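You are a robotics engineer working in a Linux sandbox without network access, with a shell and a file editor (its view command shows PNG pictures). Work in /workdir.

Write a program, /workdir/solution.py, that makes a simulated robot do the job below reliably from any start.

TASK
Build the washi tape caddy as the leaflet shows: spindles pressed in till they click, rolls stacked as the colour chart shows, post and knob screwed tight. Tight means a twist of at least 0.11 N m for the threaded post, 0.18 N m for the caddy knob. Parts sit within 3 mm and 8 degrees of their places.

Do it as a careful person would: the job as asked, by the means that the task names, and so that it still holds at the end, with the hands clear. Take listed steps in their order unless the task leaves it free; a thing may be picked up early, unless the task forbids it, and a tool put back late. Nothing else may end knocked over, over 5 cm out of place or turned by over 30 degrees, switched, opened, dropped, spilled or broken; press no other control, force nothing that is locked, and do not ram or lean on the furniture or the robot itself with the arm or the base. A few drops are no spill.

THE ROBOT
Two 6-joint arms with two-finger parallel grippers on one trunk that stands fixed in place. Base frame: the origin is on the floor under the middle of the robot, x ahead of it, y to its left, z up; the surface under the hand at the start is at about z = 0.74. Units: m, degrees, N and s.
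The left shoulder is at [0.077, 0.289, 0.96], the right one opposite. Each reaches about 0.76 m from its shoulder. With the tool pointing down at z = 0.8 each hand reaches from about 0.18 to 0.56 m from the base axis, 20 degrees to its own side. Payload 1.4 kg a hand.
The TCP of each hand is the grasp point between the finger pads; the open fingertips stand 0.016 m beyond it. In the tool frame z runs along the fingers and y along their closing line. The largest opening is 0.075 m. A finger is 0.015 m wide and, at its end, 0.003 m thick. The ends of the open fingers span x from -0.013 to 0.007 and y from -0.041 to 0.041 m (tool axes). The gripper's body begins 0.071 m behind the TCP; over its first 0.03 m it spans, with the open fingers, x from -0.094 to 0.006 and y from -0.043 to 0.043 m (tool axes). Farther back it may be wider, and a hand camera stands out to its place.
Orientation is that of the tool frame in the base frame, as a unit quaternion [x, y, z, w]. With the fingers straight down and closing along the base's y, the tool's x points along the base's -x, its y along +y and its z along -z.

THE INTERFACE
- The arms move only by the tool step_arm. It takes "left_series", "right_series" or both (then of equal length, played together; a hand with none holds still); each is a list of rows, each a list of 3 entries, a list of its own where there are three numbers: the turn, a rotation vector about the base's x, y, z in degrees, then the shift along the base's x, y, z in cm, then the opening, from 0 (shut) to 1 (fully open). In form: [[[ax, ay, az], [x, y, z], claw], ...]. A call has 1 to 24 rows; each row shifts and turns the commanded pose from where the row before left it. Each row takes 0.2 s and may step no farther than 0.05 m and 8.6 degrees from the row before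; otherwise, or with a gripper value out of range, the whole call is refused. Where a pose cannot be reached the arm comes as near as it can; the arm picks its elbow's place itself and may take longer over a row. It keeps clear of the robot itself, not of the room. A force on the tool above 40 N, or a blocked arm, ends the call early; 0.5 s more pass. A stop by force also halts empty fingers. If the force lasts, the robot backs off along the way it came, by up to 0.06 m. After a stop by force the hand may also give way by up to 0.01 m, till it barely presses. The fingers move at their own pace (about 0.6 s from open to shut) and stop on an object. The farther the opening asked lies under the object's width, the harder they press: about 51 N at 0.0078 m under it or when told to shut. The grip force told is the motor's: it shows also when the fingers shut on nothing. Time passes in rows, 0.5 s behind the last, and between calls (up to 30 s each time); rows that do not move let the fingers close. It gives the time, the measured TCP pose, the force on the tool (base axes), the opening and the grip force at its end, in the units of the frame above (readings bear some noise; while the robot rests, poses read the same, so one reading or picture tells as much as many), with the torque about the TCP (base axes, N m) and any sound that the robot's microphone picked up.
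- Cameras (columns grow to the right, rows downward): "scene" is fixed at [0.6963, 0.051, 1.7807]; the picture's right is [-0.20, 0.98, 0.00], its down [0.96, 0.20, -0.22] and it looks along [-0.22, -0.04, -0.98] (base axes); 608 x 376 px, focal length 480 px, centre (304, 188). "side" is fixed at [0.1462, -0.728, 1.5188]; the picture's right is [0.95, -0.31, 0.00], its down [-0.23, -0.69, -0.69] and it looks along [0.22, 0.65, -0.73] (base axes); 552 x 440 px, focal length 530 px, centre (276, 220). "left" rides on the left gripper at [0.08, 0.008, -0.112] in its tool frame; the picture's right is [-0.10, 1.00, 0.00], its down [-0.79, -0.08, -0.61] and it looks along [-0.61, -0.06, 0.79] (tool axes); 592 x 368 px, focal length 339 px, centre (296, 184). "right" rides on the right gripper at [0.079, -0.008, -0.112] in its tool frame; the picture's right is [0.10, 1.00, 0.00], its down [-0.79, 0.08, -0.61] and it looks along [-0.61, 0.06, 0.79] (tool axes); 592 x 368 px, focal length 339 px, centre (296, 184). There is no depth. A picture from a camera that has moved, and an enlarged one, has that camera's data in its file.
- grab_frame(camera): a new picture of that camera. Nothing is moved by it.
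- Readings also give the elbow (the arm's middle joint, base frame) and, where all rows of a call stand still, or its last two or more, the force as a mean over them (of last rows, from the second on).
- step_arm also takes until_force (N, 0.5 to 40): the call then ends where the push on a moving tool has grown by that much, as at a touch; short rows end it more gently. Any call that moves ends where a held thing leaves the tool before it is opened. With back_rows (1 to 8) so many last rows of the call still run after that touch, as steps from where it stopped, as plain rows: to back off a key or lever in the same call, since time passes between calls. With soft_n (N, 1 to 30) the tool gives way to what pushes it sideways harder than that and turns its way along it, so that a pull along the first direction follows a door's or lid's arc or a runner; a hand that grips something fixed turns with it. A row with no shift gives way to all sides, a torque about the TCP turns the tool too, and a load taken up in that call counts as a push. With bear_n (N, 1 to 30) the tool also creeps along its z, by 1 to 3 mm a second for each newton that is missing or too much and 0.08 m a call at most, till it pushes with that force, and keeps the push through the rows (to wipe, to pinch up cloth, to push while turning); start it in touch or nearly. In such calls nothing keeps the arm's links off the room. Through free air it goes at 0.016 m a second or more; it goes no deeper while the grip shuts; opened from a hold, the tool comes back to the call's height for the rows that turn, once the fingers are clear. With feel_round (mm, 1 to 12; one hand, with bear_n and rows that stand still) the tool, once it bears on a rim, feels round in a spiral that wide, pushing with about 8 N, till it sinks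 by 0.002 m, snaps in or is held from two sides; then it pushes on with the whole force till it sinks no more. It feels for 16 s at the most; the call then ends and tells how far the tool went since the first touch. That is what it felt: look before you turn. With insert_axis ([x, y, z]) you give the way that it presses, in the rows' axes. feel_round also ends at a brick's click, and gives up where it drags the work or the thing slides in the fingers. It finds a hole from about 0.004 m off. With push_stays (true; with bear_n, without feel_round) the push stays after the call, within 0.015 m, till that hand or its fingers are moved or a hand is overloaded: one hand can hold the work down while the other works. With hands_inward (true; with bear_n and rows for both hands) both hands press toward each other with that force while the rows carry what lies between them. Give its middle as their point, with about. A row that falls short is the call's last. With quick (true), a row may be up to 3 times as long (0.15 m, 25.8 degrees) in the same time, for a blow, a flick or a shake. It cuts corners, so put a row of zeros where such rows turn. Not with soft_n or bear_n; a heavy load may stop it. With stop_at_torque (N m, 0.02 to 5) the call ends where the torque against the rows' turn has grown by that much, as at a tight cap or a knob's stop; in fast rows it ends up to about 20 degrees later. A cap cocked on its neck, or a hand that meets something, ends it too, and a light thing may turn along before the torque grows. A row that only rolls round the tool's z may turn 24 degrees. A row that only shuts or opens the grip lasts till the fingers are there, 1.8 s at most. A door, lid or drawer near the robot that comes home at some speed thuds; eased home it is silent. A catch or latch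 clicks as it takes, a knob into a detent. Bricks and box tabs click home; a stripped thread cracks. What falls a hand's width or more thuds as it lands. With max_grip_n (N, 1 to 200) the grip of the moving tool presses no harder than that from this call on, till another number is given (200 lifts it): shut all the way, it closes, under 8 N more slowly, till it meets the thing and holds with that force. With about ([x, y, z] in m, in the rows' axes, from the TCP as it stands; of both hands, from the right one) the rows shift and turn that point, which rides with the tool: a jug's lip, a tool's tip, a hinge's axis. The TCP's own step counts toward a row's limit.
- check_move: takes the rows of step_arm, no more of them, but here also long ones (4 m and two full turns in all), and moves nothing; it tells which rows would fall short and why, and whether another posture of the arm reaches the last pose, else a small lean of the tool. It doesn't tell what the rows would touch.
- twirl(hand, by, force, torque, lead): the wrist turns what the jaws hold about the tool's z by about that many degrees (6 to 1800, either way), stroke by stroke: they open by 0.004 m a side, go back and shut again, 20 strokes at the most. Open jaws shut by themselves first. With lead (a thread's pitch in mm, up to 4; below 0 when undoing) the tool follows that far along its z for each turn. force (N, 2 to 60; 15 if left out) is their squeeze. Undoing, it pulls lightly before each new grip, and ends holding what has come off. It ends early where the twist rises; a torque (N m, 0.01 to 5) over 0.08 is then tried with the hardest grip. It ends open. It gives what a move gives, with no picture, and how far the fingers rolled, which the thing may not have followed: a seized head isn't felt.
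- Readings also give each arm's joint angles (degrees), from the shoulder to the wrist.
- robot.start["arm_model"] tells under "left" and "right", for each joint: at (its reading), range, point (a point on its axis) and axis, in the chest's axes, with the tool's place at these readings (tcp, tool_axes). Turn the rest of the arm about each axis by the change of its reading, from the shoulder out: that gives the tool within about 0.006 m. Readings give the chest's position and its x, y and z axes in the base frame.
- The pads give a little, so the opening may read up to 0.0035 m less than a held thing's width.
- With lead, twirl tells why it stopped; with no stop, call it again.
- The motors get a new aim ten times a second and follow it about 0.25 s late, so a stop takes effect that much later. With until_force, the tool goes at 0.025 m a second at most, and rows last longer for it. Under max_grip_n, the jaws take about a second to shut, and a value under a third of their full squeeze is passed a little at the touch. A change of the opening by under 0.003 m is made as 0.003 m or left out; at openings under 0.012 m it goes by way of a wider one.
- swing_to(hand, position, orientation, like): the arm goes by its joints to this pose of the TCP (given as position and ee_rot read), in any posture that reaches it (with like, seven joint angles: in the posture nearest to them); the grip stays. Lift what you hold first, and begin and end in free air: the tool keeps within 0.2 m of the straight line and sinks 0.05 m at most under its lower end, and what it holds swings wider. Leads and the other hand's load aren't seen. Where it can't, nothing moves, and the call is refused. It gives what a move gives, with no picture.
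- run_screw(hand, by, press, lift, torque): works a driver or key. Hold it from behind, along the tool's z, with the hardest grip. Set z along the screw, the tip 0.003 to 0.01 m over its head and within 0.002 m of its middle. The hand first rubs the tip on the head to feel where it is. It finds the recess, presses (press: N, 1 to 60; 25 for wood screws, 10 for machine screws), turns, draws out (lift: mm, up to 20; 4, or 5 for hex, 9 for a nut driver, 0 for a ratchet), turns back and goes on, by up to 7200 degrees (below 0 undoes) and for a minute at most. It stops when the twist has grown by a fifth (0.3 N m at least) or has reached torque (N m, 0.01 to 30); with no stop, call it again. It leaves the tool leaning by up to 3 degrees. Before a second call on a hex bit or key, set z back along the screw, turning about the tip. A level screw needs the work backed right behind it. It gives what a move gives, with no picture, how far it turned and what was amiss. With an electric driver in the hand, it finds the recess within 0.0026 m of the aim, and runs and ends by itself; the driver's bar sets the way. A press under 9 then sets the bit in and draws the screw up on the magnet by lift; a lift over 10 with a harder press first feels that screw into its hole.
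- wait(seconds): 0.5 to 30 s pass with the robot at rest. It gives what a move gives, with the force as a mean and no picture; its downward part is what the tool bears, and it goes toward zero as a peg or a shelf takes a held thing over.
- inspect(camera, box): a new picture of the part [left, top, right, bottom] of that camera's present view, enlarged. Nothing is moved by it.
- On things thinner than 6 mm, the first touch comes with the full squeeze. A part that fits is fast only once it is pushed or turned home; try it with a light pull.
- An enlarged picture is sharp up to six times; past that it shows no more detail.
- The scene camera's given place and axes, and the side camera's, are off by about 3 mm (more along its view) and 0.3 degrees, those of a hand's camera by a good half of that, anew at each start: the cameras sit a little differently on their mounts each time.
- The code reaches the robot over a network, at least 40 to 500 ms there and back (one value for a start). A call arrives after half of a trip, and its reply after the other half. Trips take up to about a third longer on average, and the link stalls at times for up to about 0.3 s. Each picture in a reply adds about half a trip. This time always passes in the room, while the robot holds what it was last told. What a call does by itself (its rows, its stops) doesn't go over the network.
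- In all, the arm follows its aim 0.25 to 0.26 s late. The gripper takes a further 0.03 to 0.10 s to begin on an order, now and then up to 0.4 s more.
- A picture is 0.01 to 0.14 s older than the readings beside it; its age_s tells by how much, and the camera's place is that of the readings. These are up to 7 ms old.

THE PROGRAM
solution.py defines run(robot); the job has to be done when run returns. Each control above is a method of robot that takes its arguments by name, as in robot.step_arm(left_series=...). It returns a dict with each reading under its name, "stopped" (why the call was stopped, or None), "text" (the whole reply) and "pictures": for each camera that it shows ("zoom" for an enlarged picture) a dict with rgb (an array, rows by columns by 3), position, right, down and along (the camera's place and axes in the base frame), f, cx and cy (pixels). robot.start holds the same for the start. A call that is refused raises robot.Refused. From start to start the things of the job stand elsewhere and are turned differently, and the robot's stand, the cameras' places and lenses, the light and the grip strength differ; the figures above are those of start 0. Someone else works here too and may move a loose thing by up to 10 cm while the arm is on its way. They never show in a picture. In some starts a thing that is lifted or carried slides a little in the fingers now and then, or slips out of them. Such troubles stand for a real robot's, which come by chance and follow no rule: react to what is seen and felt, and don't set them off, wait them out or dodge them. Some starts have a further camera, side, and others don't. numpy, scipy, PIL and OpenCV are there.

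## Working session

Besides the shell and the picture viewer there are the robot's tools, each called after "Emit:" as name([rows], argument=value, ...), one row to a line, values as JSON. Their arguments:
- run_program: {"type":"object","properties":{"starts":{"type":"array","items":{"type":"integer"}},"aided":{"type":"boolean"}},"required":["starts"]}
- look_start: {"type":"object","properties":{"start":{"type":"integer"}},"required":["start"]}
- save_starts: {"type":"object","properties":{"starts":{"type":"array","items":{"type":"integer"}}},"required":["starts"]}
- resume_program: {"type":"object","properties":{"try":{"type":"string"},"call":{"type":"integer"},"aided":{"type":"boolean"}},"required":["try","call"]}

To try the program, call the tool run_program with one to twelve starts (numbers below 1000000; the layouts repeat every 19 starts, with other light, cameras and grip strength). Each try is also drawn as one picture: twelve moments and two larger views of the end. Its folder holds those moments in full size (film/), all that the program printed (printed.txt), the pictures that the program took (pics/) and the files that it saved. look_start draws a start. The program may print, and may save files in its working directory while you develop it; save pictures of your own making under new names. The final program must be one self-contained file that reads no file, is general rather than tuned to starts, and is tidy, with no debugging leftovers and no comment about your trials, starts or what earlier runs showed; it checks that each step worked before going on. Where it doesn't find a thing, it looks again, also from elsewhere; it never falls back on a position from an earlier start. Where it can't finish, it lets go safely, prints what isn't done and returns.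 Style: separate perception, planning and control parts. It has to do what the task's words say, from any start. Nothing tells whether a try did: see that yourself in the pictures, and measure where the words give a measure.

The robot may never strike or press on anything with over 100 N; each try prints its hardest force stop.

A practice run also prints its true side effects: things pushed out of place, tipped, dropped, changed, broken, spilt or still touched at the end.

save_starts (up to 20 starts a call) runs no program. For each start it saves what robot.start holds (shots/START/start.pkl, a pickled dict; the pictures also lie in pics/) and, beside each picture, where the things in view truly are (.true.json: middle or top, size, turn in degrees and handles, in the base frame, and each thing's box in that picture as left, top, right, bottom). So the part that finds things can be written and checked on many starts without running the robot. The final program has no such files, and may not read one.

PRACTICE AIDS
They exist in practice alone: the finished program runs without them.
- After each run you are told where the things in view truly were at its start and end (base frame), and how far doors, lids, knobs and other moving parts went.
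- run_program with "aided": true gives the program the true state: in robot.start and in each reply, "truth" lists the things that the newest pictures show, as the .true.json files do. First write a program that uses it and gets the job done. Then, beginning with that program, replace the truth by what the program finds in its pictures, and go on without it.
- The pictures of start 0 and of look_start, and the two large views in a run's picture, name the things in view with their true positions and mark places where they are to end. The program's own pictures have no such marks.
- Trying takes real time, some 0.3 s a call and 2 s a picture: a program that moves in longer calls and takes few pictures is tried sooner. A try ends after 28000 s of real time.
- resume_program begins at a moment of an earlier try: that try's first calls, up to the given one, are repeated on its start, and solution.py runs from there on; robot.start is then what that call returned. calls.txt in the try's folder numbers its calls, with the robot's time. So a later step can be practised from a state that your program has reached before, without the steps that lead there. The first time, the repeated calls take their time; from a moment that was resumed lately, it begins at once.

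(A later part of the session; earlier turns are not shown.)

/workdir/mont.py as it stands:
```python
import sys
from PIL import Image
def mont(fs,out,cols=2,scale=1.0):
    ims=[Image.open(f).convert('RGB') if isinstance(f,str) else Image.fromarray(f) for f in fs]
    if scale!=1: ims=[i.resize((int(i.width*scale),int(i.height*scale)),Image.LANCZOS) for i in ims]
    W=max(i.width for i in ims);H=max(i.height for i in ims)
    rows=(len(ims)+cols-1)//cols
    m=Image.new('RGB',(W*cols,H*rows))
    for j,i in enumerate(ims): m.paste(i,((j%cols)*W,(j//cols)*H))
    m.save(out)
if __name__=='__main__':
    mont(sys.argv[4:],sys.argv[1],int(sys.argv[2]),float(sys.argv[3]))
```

```bash
cd /workdir && ls && wc -l src/* x_*.py mock.py replay.py && cat build.sh
```

```text
build.sh
calib1.py
calib2.py
calib3.py
calib4.py
dev.py
devlib.py
e2.py
e3.py
e4.py
lib0.py
meas.py
measure2.py
mock.py
mont.py
pics
replay.py
runs
shots
solution.py
src
start0
t_cal.py
t_cal2.py
t_cal3.py
t_fing.py
t_plan.py
t_show.py
t_spot.py
t_spot2.py
tmp
x_1.py
x_2.py
x_3.py
x_collect.py
x_dev.py
x_lib.py
    24 src/10_head.py
   451 src/20_geometry.py
    71 src/25_linkage.py
   195 src/30_fit.py
   120 src/35_spot.py
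   228 src/40_survey.py
   104 src/45_calibrate.py
   282 src/50_plan.py
   161 src/60_arm.py
   236 src/70_work.py
   151 src/80_job.py
    25 x_1.py
    20 x_2.py
     3 x_3.py
    51 x_collect.py
    49 x_dev.py
    23 x_lib.py
    59 mock.py
    36 replay.py
  2289 total
#!/bin/bash
cd /workdir; if [ $# -gt 0 ]; then cat src/[0-9]*.py x_dev.py "$@" > solution.py; else cat src/[0-9]*.py > solution.py; fi
```

```bash
cd /workdir && cat src/10_head.py src/20_geometry.py src/25_linkage.py
```

```text
"""Builds the washi tape caddy: post, spindles, rolls, plate and knob.

The file has four parts. GEOMETRY holds the shapes of the parts and of the gripper.
PERCEPTION finds those shapes in pictures. PLANNING chooses grasps and ways.
CONTROL moves the arms, and checks each step of the leaflet before it goes on.
Poses are 4 x 4 matrices, lengths are in metres unless they are marked MM.
"""
import functools
import itertools

import cv2
import numpy as np
from scipy.optimize import least_squares, linear_sum_assignment
from scipy.spatial import ConvexHull
from scipy.spatial.transform import Rotation

cv2.setNumThreads(1)

MM = 0.001
DEG = np.pi / 180
X, Y, Z = np.eye(3)
HANDS = ("left", "right")


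# ======================================================================================
# GEOMETRY
# ======================================================================================

def unit(v):
    return v / np.maximum(np.linalg.norm(v, axis=-1, keepdims=True), 1e-12)


def length(v):
    return float(np.linalg.norm(v))


def turn(vector):
    """The rotation matrix of a rotation vector."""
    return cv2.Rodrigues(np.asarray(vector, float))[0]


def turn_vector(matrix):
    return Rotation.from_matrix(matrix).as_rotvec()


def turn_onto(a, b):
    """The smallest rotation that takes the direction a to the direction b."""
    axis = np.cross(a, b)
    if length(axis) < 1e-9:
        axis = np.cross(a, X if abs(a[0]) < 0.9 else Y)
    return turn(unit(axis) * angle_between(a, b))


def angle_between(a, b):
    return float(np.arctan2(length(np.cross(a, b)), a @ b))


def bearing(v):
    return float(np.arctan2(v[1], v[0]))


def heading(angle):
    return np.array([np.cos(angle), np.sin(angle), 0.0])


def wrap(angle, period=2 * np.pi):
    return (angle + period / 2) % period - period / 2


def frame(position=(0, 0, 0), rotation=None):
    pose = np.eye(4)
    pose[:3, 3] = position
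    if rotation is not None:
        pose[:3, :3] = rotation
    return pose


def inverse(pose):
    return frame(-pose[:3, :3].T @ pose[:3, 3], pose[:3, :3].T)


def apply(pose, points):
    return np.asarray(points) @ pose[:3, :3].T + pose[:3, 3]


def shifted(pose, shift):
    return frame(pose[:3, 3] + shift, pose[:3, :3])


def twist(step, pivot):
    """The motion that turns by step[:3] about the pivot and then shifts by step[3:]."""
    rotation = turn(step[:3])
    return frame(pivot - rotation @ pivot + step[3:], rotation)


def difference(goal, pose):
    """The step that takes a pose to the goal, about the pose's own origin."""
    return np.r_[turn_vector(goal[:3, :3] @ pose[:3, :3].T), goal[:3, 3] - pose[:3, 3]]


def stepped(pose, step):
    return twist(step, pose[:3, 3]) @ pose


def around(angles):
    return np.stack([np.cos(angles), np.sin(angles), np.zeros_like(angles)], -1)


def edge_rows(points, tangents, outward, polarity=0):
    """Edge points as rows: place, direction, outer side, and +1 if that side is the brighter."""
    rows = np.empty((len(points), 10))
    rows[:, 0:3], rows[:, 3:6], rows[:, 6:9], rows[:, 9] = points, tangents, outward, polarity
    return rows


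def circle_rows(centre, radius, spacing, polarity=0, start=0.0, sweep=2 * np.pi):
    count = max(int(radius * sweep / spacing), int(16 * sweep / (2 * np.pi)))
    radial = around(start + (np.arange(count) + 0.5) * sweep / count)
    return edge_rows(centre + radius * radial, np.cross(Z, radial), radial, polarity)


def line_rows(start, end, outward, spacing, polarity=0):
    count = max(int(length(end - start) / spacing), 1)
    share = (np.arange(count)[:, None] + 0.5) / count
    return edge_rows(start + share * (end - start), unit(end - start), outward, polarity)


class Shape:
    """A rigid part: the edges that a camera sees of it, and upright cylinders that fill it."""

    cylinders = np.zeros((0, 5))  # x, y, radius, bottom, top

    @property
    def middle(self):
        return Z * (self.cylinders[:, 3].min() + self.cylinders[:, 4].max()) / 2

    @property
    def extent(self):
        """The radius of a ball round the middle that holds the whole part."""
        x, y, radius, bottom, top = self.cylinders.T
        height = np.maximum(abs(bottom - self.middle[2]), abs(top - self.middle[2]))
        return float(np.hypot(np.hypot(x, y) + radius, height).max())

    @functools.cache
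    def skin(self, spacing):
        """Points on the part's outside."""
        rings = []
        for x, y, radius, bottom, top in self.cylinders:
            count = 4 * int(np.ceil(np.pi * radius / spacing / 2))
            ring = radius * around(np.arange(count) * 2 * np.pi / count)
            rings += [ring + [x, y, z] for z in np.linspace(bottom, top, 2 + int((top - bottom) / spacing))]
        return np.concatenate(rings)

    def hides(self, points, eye):
        """Which points lie behind this part for an eye; all in the part's frame."""
        x, y, radius, bottom, top = self.cylinders.T[:, :, None]
        slack = 0.4 * MM
        ray = eye - points
        px, py = points[:, 0] - x, points[:, 1] - y
        a = ray[:, 0] ** 2 + ray[:, 1] ** 2 + 1e-12
        b = px * ray[:, 0] + py * ray[:, 1]
        square = b * b - a * (px * px + py * py - (radius - slack) ** 2)
        root = np.sqrt(np.maximum(square, 0))
        rise = np.where(abs(ray[:, 2]) < 1e-9, 1e-9, ray[:, 2])
        low, high = (bottom + slack - points[:, 2]) / rise, (top - slack - points[:, 2]) / rise
        enter = np.maximum(np.maximum((-b - root) / a, np.minimum(low, high)), 0)
        leave = np.minimum(np.minimum((-b + root) / a, np.maximum(low, high)), 1)
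        return ((square > 0) & (enter < leave)).any(0)

    def gap(self, points):
        """The distance of points from the part, below zero inside it."""
        x, y, radius, bottom, top = self.cylinders.T[:, :, None]
        out = np.hypot(points[:, 0] - x, points[:, 1] - y) - radius
        over = np.maximum(bottom - points[:, 2], points[:, 2] - top)
        inside = np.minimum(np.maximum(out, over), 0)
        return (np.hypot(np.maximum(out, 0), np.maximum(over, 0)) + inside).min(0)


class Turned(Shape):
    """A part that is round about its z.

    The profile lists (radius, height, mark) in MM, from the bottom outwards and upwards.
    A corner marked "smooth" or "hollow" shows only against the background or not at all;
    a number marks a sharp one, and tells which side is brighter (0: either).
    """

    def __init__(self, name, profile, spacing, holes=()):
        self.name, self.spacing = name, spacing * MM
        self.corners = np.array([corner[:2] for corner in profile]) * MM
        self.marks = [corner[2] for corner in profile]
        slope = unit(np.diff(self.corners, axis=0))
        self.normals = np.c_[slope[:, 1], -slope[:, 0]]
        self.holes = [circle_rows(centre, radius, 1.2 * MM, 1) for centre, radius in holes]
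        self.rings = [circle_rows(Z * height, radius, self.spacing * min(1, radius / (8 * MM)))
                      if radius > 0 else None for radius, height in self.corners]
        cylinders = []
        for (r0, z0), (r1, z1) in zip(self.corners, self.corners[1:]):
            if z1 > z0:
                cuts = np.linspace(0, 1, 2 + int(abs(r1 - r0) / (2.5 * MM)))
                radii, heights = r0 + cuts * (r1 - r0), z0 + cuts * (z1 - z0)
                for radius, low, high in zip(np.minimum(radii[1:], radii[:-1]), heights, heights[1:]):
                    if cylinders and cylinders[-1][2] == radius:
                        cylinders[-1][4] = high
                    else:
                        cylinders.append([0, 0, radius, low, high])
        self.cylinders = np.array(cylinders)

    def edges(self, eye):
        rows = list(self.holes) if self.holes and eye[2] > 0 else []
        for k, (ring, mark) in enumerate(zip(self.rings, self.marks)):
            if ring is None or mark == "hollow":
                continue
            ring, sight = ring.copy(), eye - ring[:, :3]
            sides = [ring[:, 6:9] * normal[0] + Z * normal[1] for normal in self.normals[k - 1:k + 1]]
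            below, above = ((side * sight).sum(1) > 0 for side in sides)
            if mark in (0, "smooth"):
                ring[:, 6:9] = sides[0] + sides[1]
            else:
                ring[:, 9] = mark
            rows.append(ring[below != above if mark == "smooth" else below | above])
        distance, towards = np.hypot(eye[0], eye[1]), bearing(eye)
        for (r0, z0), (r1, z1) in zip(self.corners, self.corners[1:]):
            if z1 - z0 > 1.4 * MM:
                cosine = (r0 + (r1 - r0) / (z1 - z0) * (eye[2] - z0)) / max(distance, 1e-9)
                if abs(cosine) < 1:
                    for side in (-1, 1):
                        radial = heading(towards + side * np.arccos(cosine))
                        rows.append(line_rows(radial * r0 + Z * z0, radial * r1 + Z * z1, radial,
                                              min(self.spacing, 1.5 * MM)))
        return np.concatenate(rows)


class Star(Shape):
    """The three-armed plate; its origin is the middle of its lower face."""

    name, spacing = "plate", 2.5 * MM
    half_width, thickness = 16 * MM, 8 * MM

    def __init__(self):
        rim, self.holes, cylinders = [], [circle_rows(np.zeros(3), 3.85 * MM, 1.0 * MM, 1)], []
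        for k in range(3):
            along, across = heading(k * 120 * DEG), heading((k * 120 + 90) * DEG)
            tip = along * SOCKET_RADIUS
            rim.append(circle_rows(tip, self.half_width, 2.5 * MM, 0, (k * 120 - 90) * DEG, np.pi))
            for side in (across, -across):
                offset = side * self.half_width
                rim.append(line_rows(along * 11 * MM + offset, tip + offset, side, 2.5 * MM))
            self.holes.append(circle_rows(tip, 4.75 * MM, 1.2 * MM, 1))
            cylinders += [[*(tip * share)[:2], self.half_width, 0, self.thickness]
                          for share in (0.2, 0.46, 0.73, 1)]
        self.rim, self.holes = np.concatenate(rim), np.concatenate(self.holes)
        self.cylinders = np.array(cylinders)

    def edges(self, eye):
        near, far = (self.thickness, 0.0) if eye[2] > self.thickness / 2 else (0.0, self.thickness)
        face = np.concatenate([self.rim, self.holes])
        foot = self.rim[((eye - self.rim[:, :3]) * self.rim[:, 6:9]).sum(1) > 0]
        face[:, 2], foot[:, 2] = near, far
        return np.concatenate([face, foot])


class Slab(Shape):
    """A flat box, its size in MM; its origin is the middle of its upper face."""

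    def __init__(self, name, size, spacing, marks=()):
        self.name, self.size, self.spacing, self.marks = name, np.array(size) * MM, spacing * MM, list(marks)
        half = self.size * [0.5, 0.5, 0]
        self.rim = np.concatenate([line_rows(half * (out - along), half * (out + along), out, spacing * MM)
                                   for out, along in ((X, Y), (-X, Y), (Y, X), (-Y, X))])

    @property
    def middle(self):
        return -Z * self.size[2] / 2

    @property
    def extent(self):
        return length(self.size) / 2

    def skin(self, spacing):
        return np.concatenate([self.rim[:, :3], self.rim[:, :3] - Z * self.size[2]])

    def edges(self, eye):
        near = ((eye - self.rim[:, :3]) * self.rim[:, 6:9]).sum(1) > 0
        foot = self.rim[near & (self.size[2] > 0)]
        foot[:, 2] = -self.size[2]
        return np.concatenate([self.rim, foot, *self.marks])

    def hides(self, points, eye):
        ray = np.where(abs(eye - points) < 1e-9, 1e-9, eye - points)
        sides = [(self.middle + sign * (self.size / 2 - 0.4 * MM) - points) / ray for sign in (-1, 1)]
        enter, leave = np.minimum(*sides).max(1), np.maximum(*sides).min(1)
        return (np.maximum(enter, 0) < np.minimum(leave, 1)) & (self.size[2] > 0)

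    def gap(self, points):
        out = abs(points - self.middle) - self.size / 2
        return np.linalg.norm(np.maximum(out, 0), axis=-1) + np.minimum(out.max(-1), 0)


class Cluster(Shape):
    """A rough stand-in for something bulky, made of balls (x, y, z, radius)."""

    name = "arm"

    def __init__(self, balls):
        self.centres, self.radii = balls[:, None, :3], balls[:, 3:]

    @property
    def middle(self):
        return self.centres.mean(0)[0]

    @property
    def extent(self):
        return float((np.linalg.norm(self.centres - self.middle, axis=2) + self.radii).max())

    def hides(self, points, eye):
        sight = points - eye
        share = np.clip(((self.centres - eye) * sight).sum(2) / (sight ** 2).sum(1), 0, 1)
        return (np.linalg.norm(eye + share[..., None] * sight - self.centres, axis=2) < self.radii).any(0)

    def gap(self, points):
        return (np.linalg.norm(points - self.centres, axis=2) - self.radii).min(0)


TABLE_HEIGHT = 0.74
SOCKET_RADIUS = 45 * MM
SOCKETS = {"back": 0.0, "left": 120 * DEG, "right": -120 * DEG}
BASE_HEIGHT, MAT_HEIGHT = 17.5 * MM, 9 * MM
STUD_HEIGHT, POST_HEIGHT, PEG_LENGTH, ROLL_HEIGHT = 9.5 * MM, 66 * MM, 10 * MM, 15 * MM

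BASE = Turned("base", [(0, -17.5, 0), (72, -17.5, 0), (72, -2, "smooth"), (70, 0, "smooth"),
                       (3, 0, "hollow"), (3, 8, "hollow"), (2, 9.5, "hollow"), (0, 9.5, 0)], 4,
              holes=[(heading(angle) * SOCKET_RADIUS, 6.1 * MM) for angle in SOCKETS.values()])
POST = Turned("post", [(0, 0, 0), (10, 0, 0), (10, 11, 0), (10, 66, 0), (2.9, 66, "hollow"),
                       (2.9, 80.5, "hollow"), (2, 82, "smooth"), (0, 82, 0)], 1.5)
SPINDLE = Turned("spindle", [(0, -10, 0), (4.9, -10, "smooth"), (5.9, -9, "smooth"), (5.9, 0, "hollow"),
                             (11.5, 0, 0), (11.5, 63, "smooth"), (9.5, 66, "smooth"), (4, 66, "hollow"),
                             (4, 72, "smooth"), (2.8, 74, "smooth"), (0, 74, 0)], 1.5)
ROLL = Turned("roll", [(0, 0, 0), (20, 0, 0), (20, 15, 0), (13.25, 15, 1), (0, 15, 0)], 2)
KNOB = Turned("knob", [(0, 0, 0), (9, 0, 0), (9, 11, 0), (16, 17.5, "smooth"), (16, 29, "smooth"),
                       (14.5, 32, "smooth"), (8, 35, "smooth"), (0, 35.5, 0)], 1.5)
PLATE = Star()
POST_PIN = Turned("post's pin", [(0, 0, 0), (3, 0, 0), (3, 9, 0), (0, 9, 0)], 2)
PLATE_RISER = Turned("plate's riser", [(0, -8, 0), (15, -8, 0), (15, 0, 0), (0, 0, 0)], 2)
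MAT = Slab("mat", (320, 720, 9), 10)
RACK_HOLES = np.outer([-65, 0, 65], Y) * MM
RACK = Slab("rack", (36, 180, 12), 4, [circle_rows(hole, 6.5 * MM, 2 * MM, 1) for hole in RACK_HOLES])
CHART_COLUMNS = {"back": 0.0, "left": 62 * MM, "right": -62 * MM}
CHART_ROWS = np.array([-28.2, -11.6, 5.0, 21.6]) * MM
CHART = Slab("chart", (100, 190, 0), 4,
             [line_rows(Y * (y + side * 29 * MM) - X * 35 * MM, Y * (y + side * 29 * MM) + X * 12 * MM,
                        Y * side, 4 * MM, 1) for y in CHART_COLUMNS.values() for side in (-1, 1)]
             + [line_rows(np.array([-37.6, y, 0]) * MM, np.array([-37.6, y + 68, 0]) * MM, X, 4 * MM, 1)
                for y in (-90, 22)])
LEAFLET = Slab("leaflet", (330, 480, 6), 10)
BENCH = Slab("robot's bench", (240, 870, 54), 10)


class Part:
    """One thing on the table: a shape at a pose."""

    def __init__(self, shape, pose, colour=None):
        self.shape, self.pose, self.colour = shape, pose, colour

    @property
    def name(self):
        return f"{self.colour} {self.shape.name}" if self.colour else self.shape.name

    @property
    def middle(self):
        return apply(self.pose, self.shape.middle)

    @property
    def axis(self):
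        return self.pose[:3, 2]

    @property
    def face(self):
        """Points where the part shows its own colour."""
        if self.shape is ROLL:
            ring = 17.3 * MM * around(np.arange(24) * 15 * DEG)
            return apply(self.pose, ring + Z * (ROLL_HEIGHT if self.axis[2] > 0 else 0))
        return apply(self.pose, self.shape.skin(6 * MM) * 0.7 + self.shape.middle * 0.3)

    def at(self, pose):
        return Part(self.shape, pose, self.colour)

    def hides(self, points, eye):
        sight = unit(points - eye)
        near = np.linalg.norm(np.cross(self.middle - eye, sight), axis=1) < self.shape.extent
        hidden = np.zeros(len(points), bool)
        if near.any():
            local = inverse(self.pose)
            hidden[near] = self.shape.hides(apply(local, points[near]), apply(local, eye))
        return hidden

    def gap(self, points):
        return self.shape.gap(apply(inverse(self.pose), points))


ROBOT_BENCH = Part(BENCH, frame([0.05, 0, 0.87]))


class Gripper:
    """The gripper at a pose and an opening, as far as it blocks a view or may touch things."""

    # Cuts through a finger in MM: tool z, rear x, front x, thickness.
    CUTS = np.array([(16, -7, 5.5, 2.7), (0, -20, 6, 5.3), (-12, -31, 6, 7.5), (-37, -60, 6, 18),
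                     (-55, -94, 6, 25.5), (-71, -94, 6, 25.5)]) * MM
    FULL_OPENING = 75 * MM
    BULK = np.array([(x, y, -82, 13) for x in np.linspace(-84, -4, 5) for y in (-33, -11, 11, 33)]
                    + [(-44, 0, -115, 42), (-44, 0, -170, 52)]
                    + [(15, 0, -115, 12), (35, 0, -115, 12), (55, 0, -115, 12), (83, -6, -116, 22), (83, 6, -116, 22)]) * MM

    def __init__(self, pose, opening):
        self.pose, self.opening = pose, opening

    @staticmethod
    def hull(cuts):
        corners = [(x, y, z) for z, rear, front, thickness in cuts
                   for x in (rear, front) for y in (0, thickness)]
        return np.unique(ConvexHull(corners).equations.round(9), axis=0)

    @classmethod
    @functools.lru_cache(64)
    def balls(cls, opening):
        """Balls (x, y, z, radius) in the tool's frame that outline the whole hand."""
        balls = []
        for z in np.array([16, 10, 2, -6, -15, -26, -38, -55]) * MM:
            rear, front, thickness = (np.interp(-z, -cls.CUTS[:, 0], cls.CUTS[:, k]) for k in (1, 2, 3))
            for x in np.linspace(rear, front, 3 if z > -20 * MM else 5):
                for side, depth in itertools.product((-1, 1), (0, thickness)):
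                    balls.append((x, side * (opening / 2 + depth), z, max(-z, 0) / 40))
        return np.r_[balls, cls.BULK]

    def hides(self, points, eye):
        local = inverse(self.pose)
        points, eye = apply(local, points), apply(local, eye)
        if length(eye) < 0.16:
            share = (-0.058 - eye[2]) / np.maximum(points[:, 2] - eye[2], 1e-9)
            hidden = eye[0] + share * (points[:, 0] - eye[0]) < 0.008
        else:
            hidden = Cluster(self.BULK + [0, 0, 0, 8 * MM]).hides(points, eye)
        for side, planes in itertools.product((-1, 1), FINGER_HULLS):
            start, end = (p * [1, side, 1] - Y * self.opening / 2 for p in (eye, points))
            margin = np.where(planes[:, 1] < -0.99, 0.6 * MM, 1.5 * MM)
            height = planes[:, :3] @ start + planes[:, 3] - margin
            slope = (end - start) @ planes[:, :3].T
            cross = -height / np.where(abs(slope) < 1e-12, 1e-12, slope)
            enter = np.where(slope < 0, cross, 0).max(1)
            hidden |= enter < np.minimum(np.where(slope >= 0, cross, 1).min(1), 1)
        return hidden


FINGER_HULLS = [Gripper.hull(Gripper.CUTS[:3]), Gripper.hull(Gripper.CUTS[2:])]


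class Fingers(Shape):
    """The outline of the open fingers, as the hand's own camera sees it."""

    name = "fingers"
    middle, extent = np.zeros(3), 0.0

    def __init__(self, opening):
        self.rows = []
        for side in (-1, 1):
            inner, tip, bend, root = (np.array([x * MM, side * (opening / 2 + y * MM), z * MM]) for x, y, z in
                                      ((5.5, 0, 15.8), (5.5, 2.7, 15.8), (5.7, 7.4, -11.1), (5.9, 25.3, -54.1)))
            for start, end, outward, spacing in ((inner, tip, Z, 0.2), (tip, bend, Y * side, 1.5), (bend, root, Y * side, 2.5)):
                self.rows.append(line_rows(start + 0.12 * (end - start), end - 0.12 * (end - start),
                                           outward, spacing * MM, 1))

    def edges(self, eye):
        return np.concatenate(self.rows)


def tool_turn(yaw, lean):
    """The tool's rotation with its fingers leaning from straight down towards the bearing yaw."""
    return turn(Z * yaw) @ turn(Y * (np.pi - lean))


class Linkage:
    """One arm. Its joints are yaw, shoulder, elbow, wrist pitch, wrist side and roll."""

    SHOULDER_OUT, UPPER_ARM, FOREARM, WRIST, HAND, SIDESTEP = 0.02, 0.264, 0.2522, 0.074, 0.166, 0.044
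    CRANK = 13.75 * DEG
    LOWEST = np.array([-140, -60, 36, -88, -88, -118]) * DEG
    HIGHEST = np.array([140, 115, 175, 88, 88, 118]) * DEG

    def __init__(self, origin):
        self.origin = np.asarray(origin, float)

    def joints(self, poses):
        """The joint angles for tool poses; NaN where the arm is too short."""
        x, z = poses[..., :3, 0], poses[..., :3, 2]
        wrist = poses[..., :3, 3] - self.HAND * z - self.SIDESTEP * x - self.origin
        yaw = np.arctan2(wrist[..., 1], wrist[..., 0])
        outward = around(yaw)
        side = np.arcsin(np.clip((z * np.cross(Z, outward)).sum(-1), -1, 1))
        pitch = np.arctan2((z * outward).sum(-1), z[..., 2]) % (2 * np.pi)
        out = (wrist * outward).sum(-1) - self.SHOULDER_OUT - self.WRIST * np.sin(pitch)
        up = wrist[..., 2] - self.WRIST * np.cos(pitch)
        a, b = self.UPPER_ARM, self.FOREARM
        cosine = (out ** 2 + up ** 2 - a * a - b * b) / (2 * a * b)
        bend = np.arccos(np.where(abs(cosine) <= 1, cosine, np.nan))
        shoulder = np.arctan2(out, up) - np.arctan2(b * np.sin(bend), a + b * np.cos(bend))
        elbow = bend + self.CRANK
        unrolled = np.cos(pitch)[..., None] * outward - np.sin(pitch)[..., None] * Z
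        roll = np.arctan2((x * np.cross(z, unrolled)).sum(-1), (x * unrolled).sum(-1))
        return np.stack([yaw, shoulder, elbow, pitch - shoulder - elbow, side, roll], -1)

    def bones(self, joints):
        """The places of the shoulder, the elbow and the two wrist joints."""
        yaw, shoulder, elbow, pitch = np.moveaxis(joints, -1, 0)[:4]
        outward = around(yaw)
        points = [self.origin + self.SHOULDER_OUT * outward]
        for size, slope in ((self.UPPER_ARM, shoulder), (self.FOREARM, shoulder + elbow - self.CRANK),
                            (self.WRIST, shoulder + elbow + pitch)):
            points.append(points[-1] + size * (np.sin(slope)[..., None] * outward + np.cos(slope)[..., None] * Z))
        return np.stack(points, -2)

    def balls(self, joints):
        """Balls that outline the links."""
        bones = self.bones(joints)
        points = [bones[..., k, :] + share * (bones[..., k + 1, :] - bones[..., k, :])
                  for k, count in enumerate((6, 6, 2)) for share in np.arange(1, count + 1) / count]
        points = np.stack(points, -2)
        return np.concatenate([points, np.full(points.shape[:-1] + (1,), 0.048)], -1)

    def tool(self, joints):
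        """The tool poses at joint angles."""
        outward = around(joints[..., 0])
        pitch, side, roll = joints[..., 1:4].sum(-1, keepdims=True), joints[..., 4:5], joints[..., 5:6]
        z = np.cos(side) * (np.sin(pitch) * outward + np.cos(pitch) * Z) + np.sin(side) * np.cross(Z, outward)
        unrolled = np.cos(pitch) * outward - np.sin(pitch) * Z
        x = np.cos(roll) * unrolled + np.sin(roll) * np.cross(z, unrolled)
        poses = np.zeros(joints.shape[:-1] + (4, 4))
        position = self.bones(joints)[..., 3, :] + self.HAND * z + self.SIDESTEP * x
        poses[..., :3, :] = np.stack([x, np.cross(z, x), z, position], -1)
        poses[..., 3, 3] = 1
        return poses

    def slack(self, joints):
        """How far the joint nearest to a limit is from it; below zero past it or out of reach."""
        return np.nan_to_num(np.minimum(joints - self.LOWEST, self.HIGHEST - joints).min(-1), nan=-1.0)
```

```bash
cd /workdir && cat src/30_fit.py src/35_spot.py
```

```text
# ======================================================================================
# PERCEPTION
# ======================================================================================

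class View:
    """A picture with its camera's pose. The camera's axes are right, down and along."""

    HUE_STRESS = 2.5

    def __init__(self, picture, pose=None):
        self.rgb = np.asarray(picture["rgb"])
        self.focal = picture["f"]
        self.centre = np.array([picture["cx"], picture["cy"]])
        self.size = np.array(self.rgb.shape[1::-1])
        self.pose = self.told_pose(picture) if pose is None else pose

    @staticmethod
    def told_pose(picture):
        u, _, v = np.linalg.svd(np.column_stack([picture[k] for k in ("right", "down", "along")]))
        return frame(picture["position"], u @ v)

    @property
    def eye(self):
        return self.pose[:3, 3]

    def local(self, points):
        return (np.asarray(points) - self.eye) @ self.pose[:3, :3]

    def project(self, points):
        local = self.local(points)
        return self.centre + self.focal * local[..., :2] / np.maximum(local[..., 2:], 1e-3)

    def shows(self, points, border=3):
        pixels = self.project(points)
        inside = ((pixels > border) & (pixels < self.size - border)).all(-1)
        return inside & (self.local(points)[..., 2] > 0.02)

    def onto_level(self, points, height):
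        """Where the lines of sight through the points meet a level plane."""
        sight = points - self.eye
        return self.eye + sight * (height - self.eye[2]) / np.minimum(sight[..., 2:], -1e-6)

    def tones(self, pixels, blur):
        """The picture at these pixels in logarithms, so that an edge counts the same in light and shade.

        Hue is stressed over brightness: pale wood differs from the mat mostly in hue.
        """
        flat = pixels.reshape(-1, 2)
        low = np.clip(flat.min(0) - 3 * blur - 2, 0, self.size - 2).astype(int)
        high = np.clip(flat.max(0) + 3 * blur + 2, low + 2, self.size).astype(int)
        cut = self.rgb[low[1]:high[1], low[0]:high[0]].astype(np.float32)
        logs = np.log(sample(cv2.GaussianBlur(cut, (0, 0), blur), pixels - low) + 25)
        return cv2.transform(logs, self.HUE_STRESS * np.eye(3) + (1 - self.HUE_STRESS) / 3)

    def colours(self, points):
        return sample(self.rgb, self.project(points)[None])[0].astype(float)


def sample(image, pixels):
    pixels = (pixels - 0.5).astype(np.float32)
    return cv2.remap(image, pixels[..., 0], pixels[..., 1], cv2.INTER_LINEAR,
                     borderMode=cv2.BORDER_REPLICATE)


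def visible_edges(parts, eye, blockers=()):
    """The edge rows of the parts in the world, without those that something hides."""
    found = []
    for part in parts:
        rows = part.shape.edges(apply(inverse(part.pose), eye))
        rows[:, :9] = (rows[:, :9].reshape(-1, 3) @ part.pose[:3, :3].T).reshape(-1, 9)
        rows[:, :3] += part.pose[:3, 3]
        found.append(rows)
    rows = np.concatenate(found)
    for blocker in (*parts, *blockers):
        rows = rows[~blocker.hides(rows[:, :3], eye)]
    return rows


def picture_normals(view, rows):
    """Each edge point's pixel, and the direction across the edge to its outer side."""
    pixels = view.project(rows[:, :3])
    along = unit(view.project(rows[:, :3] + 1e-4 * rows[:, 3:6]) - pixels)
    normals = np.c_[along[:, 1], -along[:, 0]]
    outward = view.project(rows[:, :3] + 1e-4 * rows[:, 6:9]) - pixels
    return pixels, normals * np.where((normals * outward).sum(1) < 0, -1, 1)[:, None]


class EdgeSearch:
    """Looks across each expected edge of one view for the edges that are really there."""

    STEPS = 12
    CLEAR_CONTRAST = 0.12

    def __init__(self, view, rows, reach):
        self.view, self.points = view, rows[:, :3]
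        pixels, self.normals = picture_normals(view, rows)
        self.scale = view.focal / view.local(self.points)[:, 2]
        self.span = max(reach * float(np.median(self.scale)), 2.5)
        step = self.span / self.STEPS
        blur = max(0.7 * step, 0.8)
        gap = max(int(round(blur / step)), 1)
        offsets = np.arange(-self.STEPS - gap - 1, self.STEPS + gap + 2) * step
        lines = pixels[:, None] + offsets[None, :, None] * self.normals[:, None]
        sideways = 1.5 * blur * np.c_[-self.normals[:, 1], self.normals[:, 0]][:, None]
        before, centre, after = np.split(view.tones(np.concatenate([lines - sideways, lines, lines + sideways]), blur), 3)
        profile = (before + centre + after) / 3
        change = (profile[:, 2 * gap:] - profile[:, :-2 * gap]) * blur / (gap * step)
        strength = np.linalg.norm(change, axis=2)
        strength *= np.where(change.sum(2) * rows[:, 9:] < 0, 0.3, 1)
        askew = np.linalg.norm(after - before, axis=2)[:, gap + 1:-gap - 1] / 1.5
        low, mid, high = strength[:, :-2], strength[:, 1:-1], strength[:, 2:]
        peak = (mid > low) & (mid >= high)
        fraction = np.where(peak, (high - low) / np.maximum(2 * (2 * mid - low - high), 1e-9), 0)
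        self.offsets = offsets[gap + 1:-gap - 1] + fraction * step
        clear = mid ** 2 / (mid ** 2 + self.CLEAR_CONTRAST ** 2 + 2 * askew ** 2)
        self.merits = peak * clear * np.sqrt(mid / (mid.max(1, keepdims=True) + 1e-9))
        self.pixels = pixels

    def match(self, motion, softness):
        """For the points after a motion: how far each is from its best edge, and that edge's merit."""
        points = apply(motion, self.points)
        moved = ((self.view.project(points) - self.pixels) * self.normals).sum(1)
        misses = self.offsets - moved[:, None]
        width = max(softness * self.span, 0.7)
        merits = self.merits / (1 + (misses / width) ** 2) ** 2
        best = np.arange(len(points)), merits.argmax(1)
        return points, misses[best] / self.scale, merits[best]

    def slopes(self, points, pivot):
        """How each point moves across its edge, per turn about the pivot and per shift."""
        local = self.view.local(points)
        inward = -(self.normals * local[:, :2]).sum(1) / local[:, 2]
        across = np.c_[self.normals, inward] @ self.view.pose[:3, :3].T
        return np.c_[np.cross(points - pivot, across), across]


class Fit:
    """The motion that lays some parts onto their edges in the views, and how well it does."""

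    def __init__(self, motion, pivot, covariance, support, seen):
        self.motion, self.pivot, self.covariance = motion, pivot, covariance
        self.support, self.seen = support, seen

    def doubt_at(self, point):
        """The covariance of the motion about another pivot."""
        lever = np.eye(6)
        lever[3:, :3] = np.cross(np.eye(3), point - self.pivot).T
        return lever @ self.covariance @ lever.T


def spread(turns, shifts, axes=None):
    """A covariance of turns (degrees) and shifts (MM), about and along the columns of axes."""
    sigma = np.r_[np.broadcast_to(turns, 3) * DEG, np.broadcast_to(shifts, 3) * MM]
    axes = np.kron(np.eye(2), np.eye(3) if axes is None else axes)
    return axes @ np.diag(sigma ** 2) @ axes.T


def fit_edges(parts, views, pivot, doubt, reach, blockers=(), start=None):
    """Moves the parts together till their edges lie on those of the pictures.

    doubt is the covariance of that motion beforehand, reach how far off an edge may be.
    """
    weight, step = np.linalg.inv(doubt), np.zeros(6) if start is None else np.array(start, float)
    normal, support, seen = weight, 0.0, 0
    reaches = [reach]
    while reaches[-1] > 0.9 * MM:
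        reaches.append(reaches[-1] / 2)
    for reach in reaches:
        motion = twist(step, pivot)
        placed = [part.at(motion @ part.pose) for part in parts]
        searches, sights = [], {}
        for view in views:
            key = view.eye.tobytes()
            if key not in sights:
                sights[key] = visible_edges(placed, view.eye, blockers)
            rows = sights[key][view.shows(sights[key][:, :3])]
            if len(rows) > 4:
                searches.append(EdgeSearch(view, rows, reach))
        if not searches:
            return Fit(motion, pivot, doubt, 0.0, 0)
        origin, seen = inverse(motion), sum(len(search.points) for search in searches)
        for softness in (0.6, 0.45, 0.3, 0.3):
            normal, pull, support = weight.copy(), -weight @ step, 0.0
            for search in searches:
                points, misses, merits = search.match(twist(step, pivot) @ origin, softness)
                slopes = search.slopes(points, pivot + step[3:])
                noise = (0.08 * MM) ** 2 + (0.35 / search.scale) ** 2 + (0.12 * reach) ** 2
                weights = merits / noise * min(1, 60 / seen)
                normal += slopes.T @ (slopes * weights[:, None])
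                pull += slopes.T @ (weights * misses)
                support += np.minimum(2 * merits, 1).sum() / seen
            step = step + np.linalg.solve(normal, pull)
    return Fit(twist(step, pivot), pivot + step[3:], np.linalg.inv(normal), support, seen)


def edge_field(tones, faint):
    """Each pixel's edge as a complex number: near 1 in size if clear, its angle twice the normal's."""
    slope = cv2.Sobel(tones, cv2.CV_32F, 0, 1) / 8 + 1j * cv2.Sobel(tones, cv2.CV_32F, 1, 0) / 8
    return ((slope ** 2).sum(2) / ((abs(slope) ** 2).sum(2) + faint ** 2)).astype(np.complex64)


class TopView:
    """Views from one eye laid out on the level of the mat, where a part looks alike wherever it is."""

    LEVEL = TABLE_HEIGHT + MAT_HEIGHT

    def __init__(self, views, region, cell, border):
        self.eye, self.onto_level, self.cell = views[0].eye, views[0].onto_level, cell
        self.low, self.high = np.array(region)
        self.origin = self.low - border
        axes = [np.arange(start, end, cell) for start, end in zip(self.origin, self.high + border)]
        grid = np.stack(np.meshgrid(*axes, [self.LEVEL], indexing="ij"), -1)[:, :, 0].astype(np.float32)
        self.grid, self.hues = grid, np.zeros(grid.shape[:2] + (2,), np.float32)
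        self.field, self.shown = np.zeros(grid.shape[:2], np.complex64), np.zeros(grid.shape[:2], bool)
        for view in views:
            shown = view.shows(grid, 0)
            if shown.any():
                cut = tuple(slice(index.min(), index.max() + 1) for index in np.nonzero(shown))
                scale = view.focal / np.median(view.local(grid[shown])[:, 2])
                tones = view.tones(view.project(grid[cut]), max(0.5 * cell * scale, 0.6))
                tones = cv2.GaussianBlur(tones, (0, 0), 0.8)
                self.field[shown], self.shown[shown] = edge_field(tones, 0.04)[shown[cut]], True
                self.hues[shown] = -np.diff(tones[shown[cut]]) / view.HUE_STRESS

    def blank(self, blockers):
        """Leaves out what lies behind these things."""
        coarse = self.grid[::4, ::4].reshape(-1, 3).astype(float)
        hidden = np.any([blocker.hides(coarse, self.eye) for blocker in blockers], axis=0)
        hidden = cv2.resize(hidden.reshape(self.grid[::4, ::4].shape[:2]).astype(np.uint8), None, fx=4, fy=4)
        self.shown &= hidden[:self.shown.shape[0], :self.shown.shape[1]] == 0
        self.field *= self.shown

    def paleness(self, mat):
        """How much each cell has the hue of pale wood, judged against the hue of the mat."""
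        coarse = (slice(None, None, 4),) * 2
        on_mat = self.shown[coarse] & (mat.gap(self.grid[coarse].reshape(-1, 3)) < MM).reshape(self.shown[coarse].shape)
        neutral = np.median(self.hues[coarse][on_mat if on_mat.sum() > 50 else self.shown[coarse]], axis=0)
        misses = (self.hues - neutral - np.float32([0.10, 0.19])) / np.float32([0.07, 0.15])
        return 1 / (1 + (misses ** 2).sum(2) ** 2)

    def erase(self, parts):
        """Blanks the edges of known parts, so that they are not taken for others."""
        known = np.zeros(self.field.shape, np.uint8)
        for part in parts:
            rows = visible_edges([part], self.eye)
            for stretch in np.linspace(-0.5, 0.5, 5) * part.shape.spacing:
                cells = self.cells(rows[:, :3] + stretch * rows[:, 3:6])
                known[tuple(cells[((cells >= 0) & (cells < known.shape)).all(1)].T)] = 1
        self.field[cv2.dilate(known, np.ones((3, 3), np.uint8)) > 0] = 0

    def cells(self, points):
        return np.round((self.onto_level(points, self.LEVEL)[:, :2] - self.origin) / self.cell).astype(int)

    def matches(self, parts, patch, likeness=None):
        """The likeliest places for parts that are posed over the origin, as (score, part), best first.

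        likeness tells how well each cell's colour suits the parts.
        """
        found = []
        counts = np.maximum(np.round((self.high - self.low) / patch), 1).astype(int)
        size = (self.high - self.low) / counts
        reach = np.ceil(size / self.cell / 2).astype(int) + 1
        for index in np.ndindex(*counts):
            centre = np.round((self.low + size * (np.array(index) + 0.5) - self.origin) / self.cell).astype(int)
            if self.shown[tuple(slice(c - r, c + r) for c, r in zip(centre, reach))].any():
                place = np.r_[self.origin + centre * self.cell, self.LEVEL]
                for part in parts:
                    shift = self.onto_level(place, part.middle[2]) - part.middle
                    found += self.peaks(part.at(shifted(part.pose, shift)), place, reach, likeness)
        return sorted(found, key=lambda match: -match[0])

    def swept(self, layer, points, weights, reach):
        """The weighted sum of a layer under the points, for every shift of them within reach."""
        total = np.zeros(2 * reach + 1, layer.dtype)
        for (row, column), weight in zip(self.cells(points) - reach, weights.astype(layer.dtype)):
            window = layer[row:row + total.shape[0], column:column + total.shape[1]]
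            if window.shape == total.shape:
                total += weight * window
        return total.real / len(points)

    def peaks(self, part, place, reach, likeness):
        rows = thinned(visible_edges([part], self.eye), 90)
        along = unit(self.onto_level(rows[:, :3] + 1e-4 * rows[:, 3:6], self.LEVEL)
                     - self.onto_level(rows[:, :3], self.LEVEL))
        weights = -(along[:, 0] - 1j * along[:, 1]) ** 2
        spots = self.onto_level(rows[:, :3], self.LEVEL)[:, :2]
        spots -= spots.mean(0)
        one_side = spots @ np.linalg.svd(spots, full_matrices=False)[2][1] > 0
        halves = [self.swept(self.field, rows[side, :3], weights[side], reach) for side in (one_side, ~one_side)]
        scores = (halves[0] + halves[1] + 2 * np.minimum(*halves)) / 4
        if likeness is not None:
            face = thinned(part.face, 23)
            scores *= self.swept(likeness, face, np.ones(len(face)), reach)
        tops = np.argwhere((scores == cv2.dilate(scores, np.ones((9, 9)))) & (scores > 0.1))
        found = []
        for top in sorted(tops, key=lambda top: -scores[tuple(top)])[:6]:
            middle = self.onto_level(place + np.r_[(top - reach) * self.cell, 0], part.middle[2])
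            found.append((scores[tuple(top)], part.at(shifted(part.pose, middle - part.middle))))
        return found


def thinned(rows, count):
    return rows[np.linspace(0, len(rows) - 1, min(len(rows), count)).astype(int)]


def resting_poses(shape, tilt, turns=1, sweep=360, rise=0.0):
    """A shape's poses at a tilt (degrees), on the mat's level, with its middle over the origin."""
    poses = []
    for angle in np.arange(turns) * sweep / turns:
        rotation = turn(Z * angle * DEG) @ turn(Y * tilt * DEG)
        middle, lowest = rotation @ shape.middle, (shape.skin(3 * MM) @ rotation[2]).min()
        poses.append(frame([-middle[0], -middle[1], TopView.LEVEL + rise - lowest], rotation))
    return poses
```

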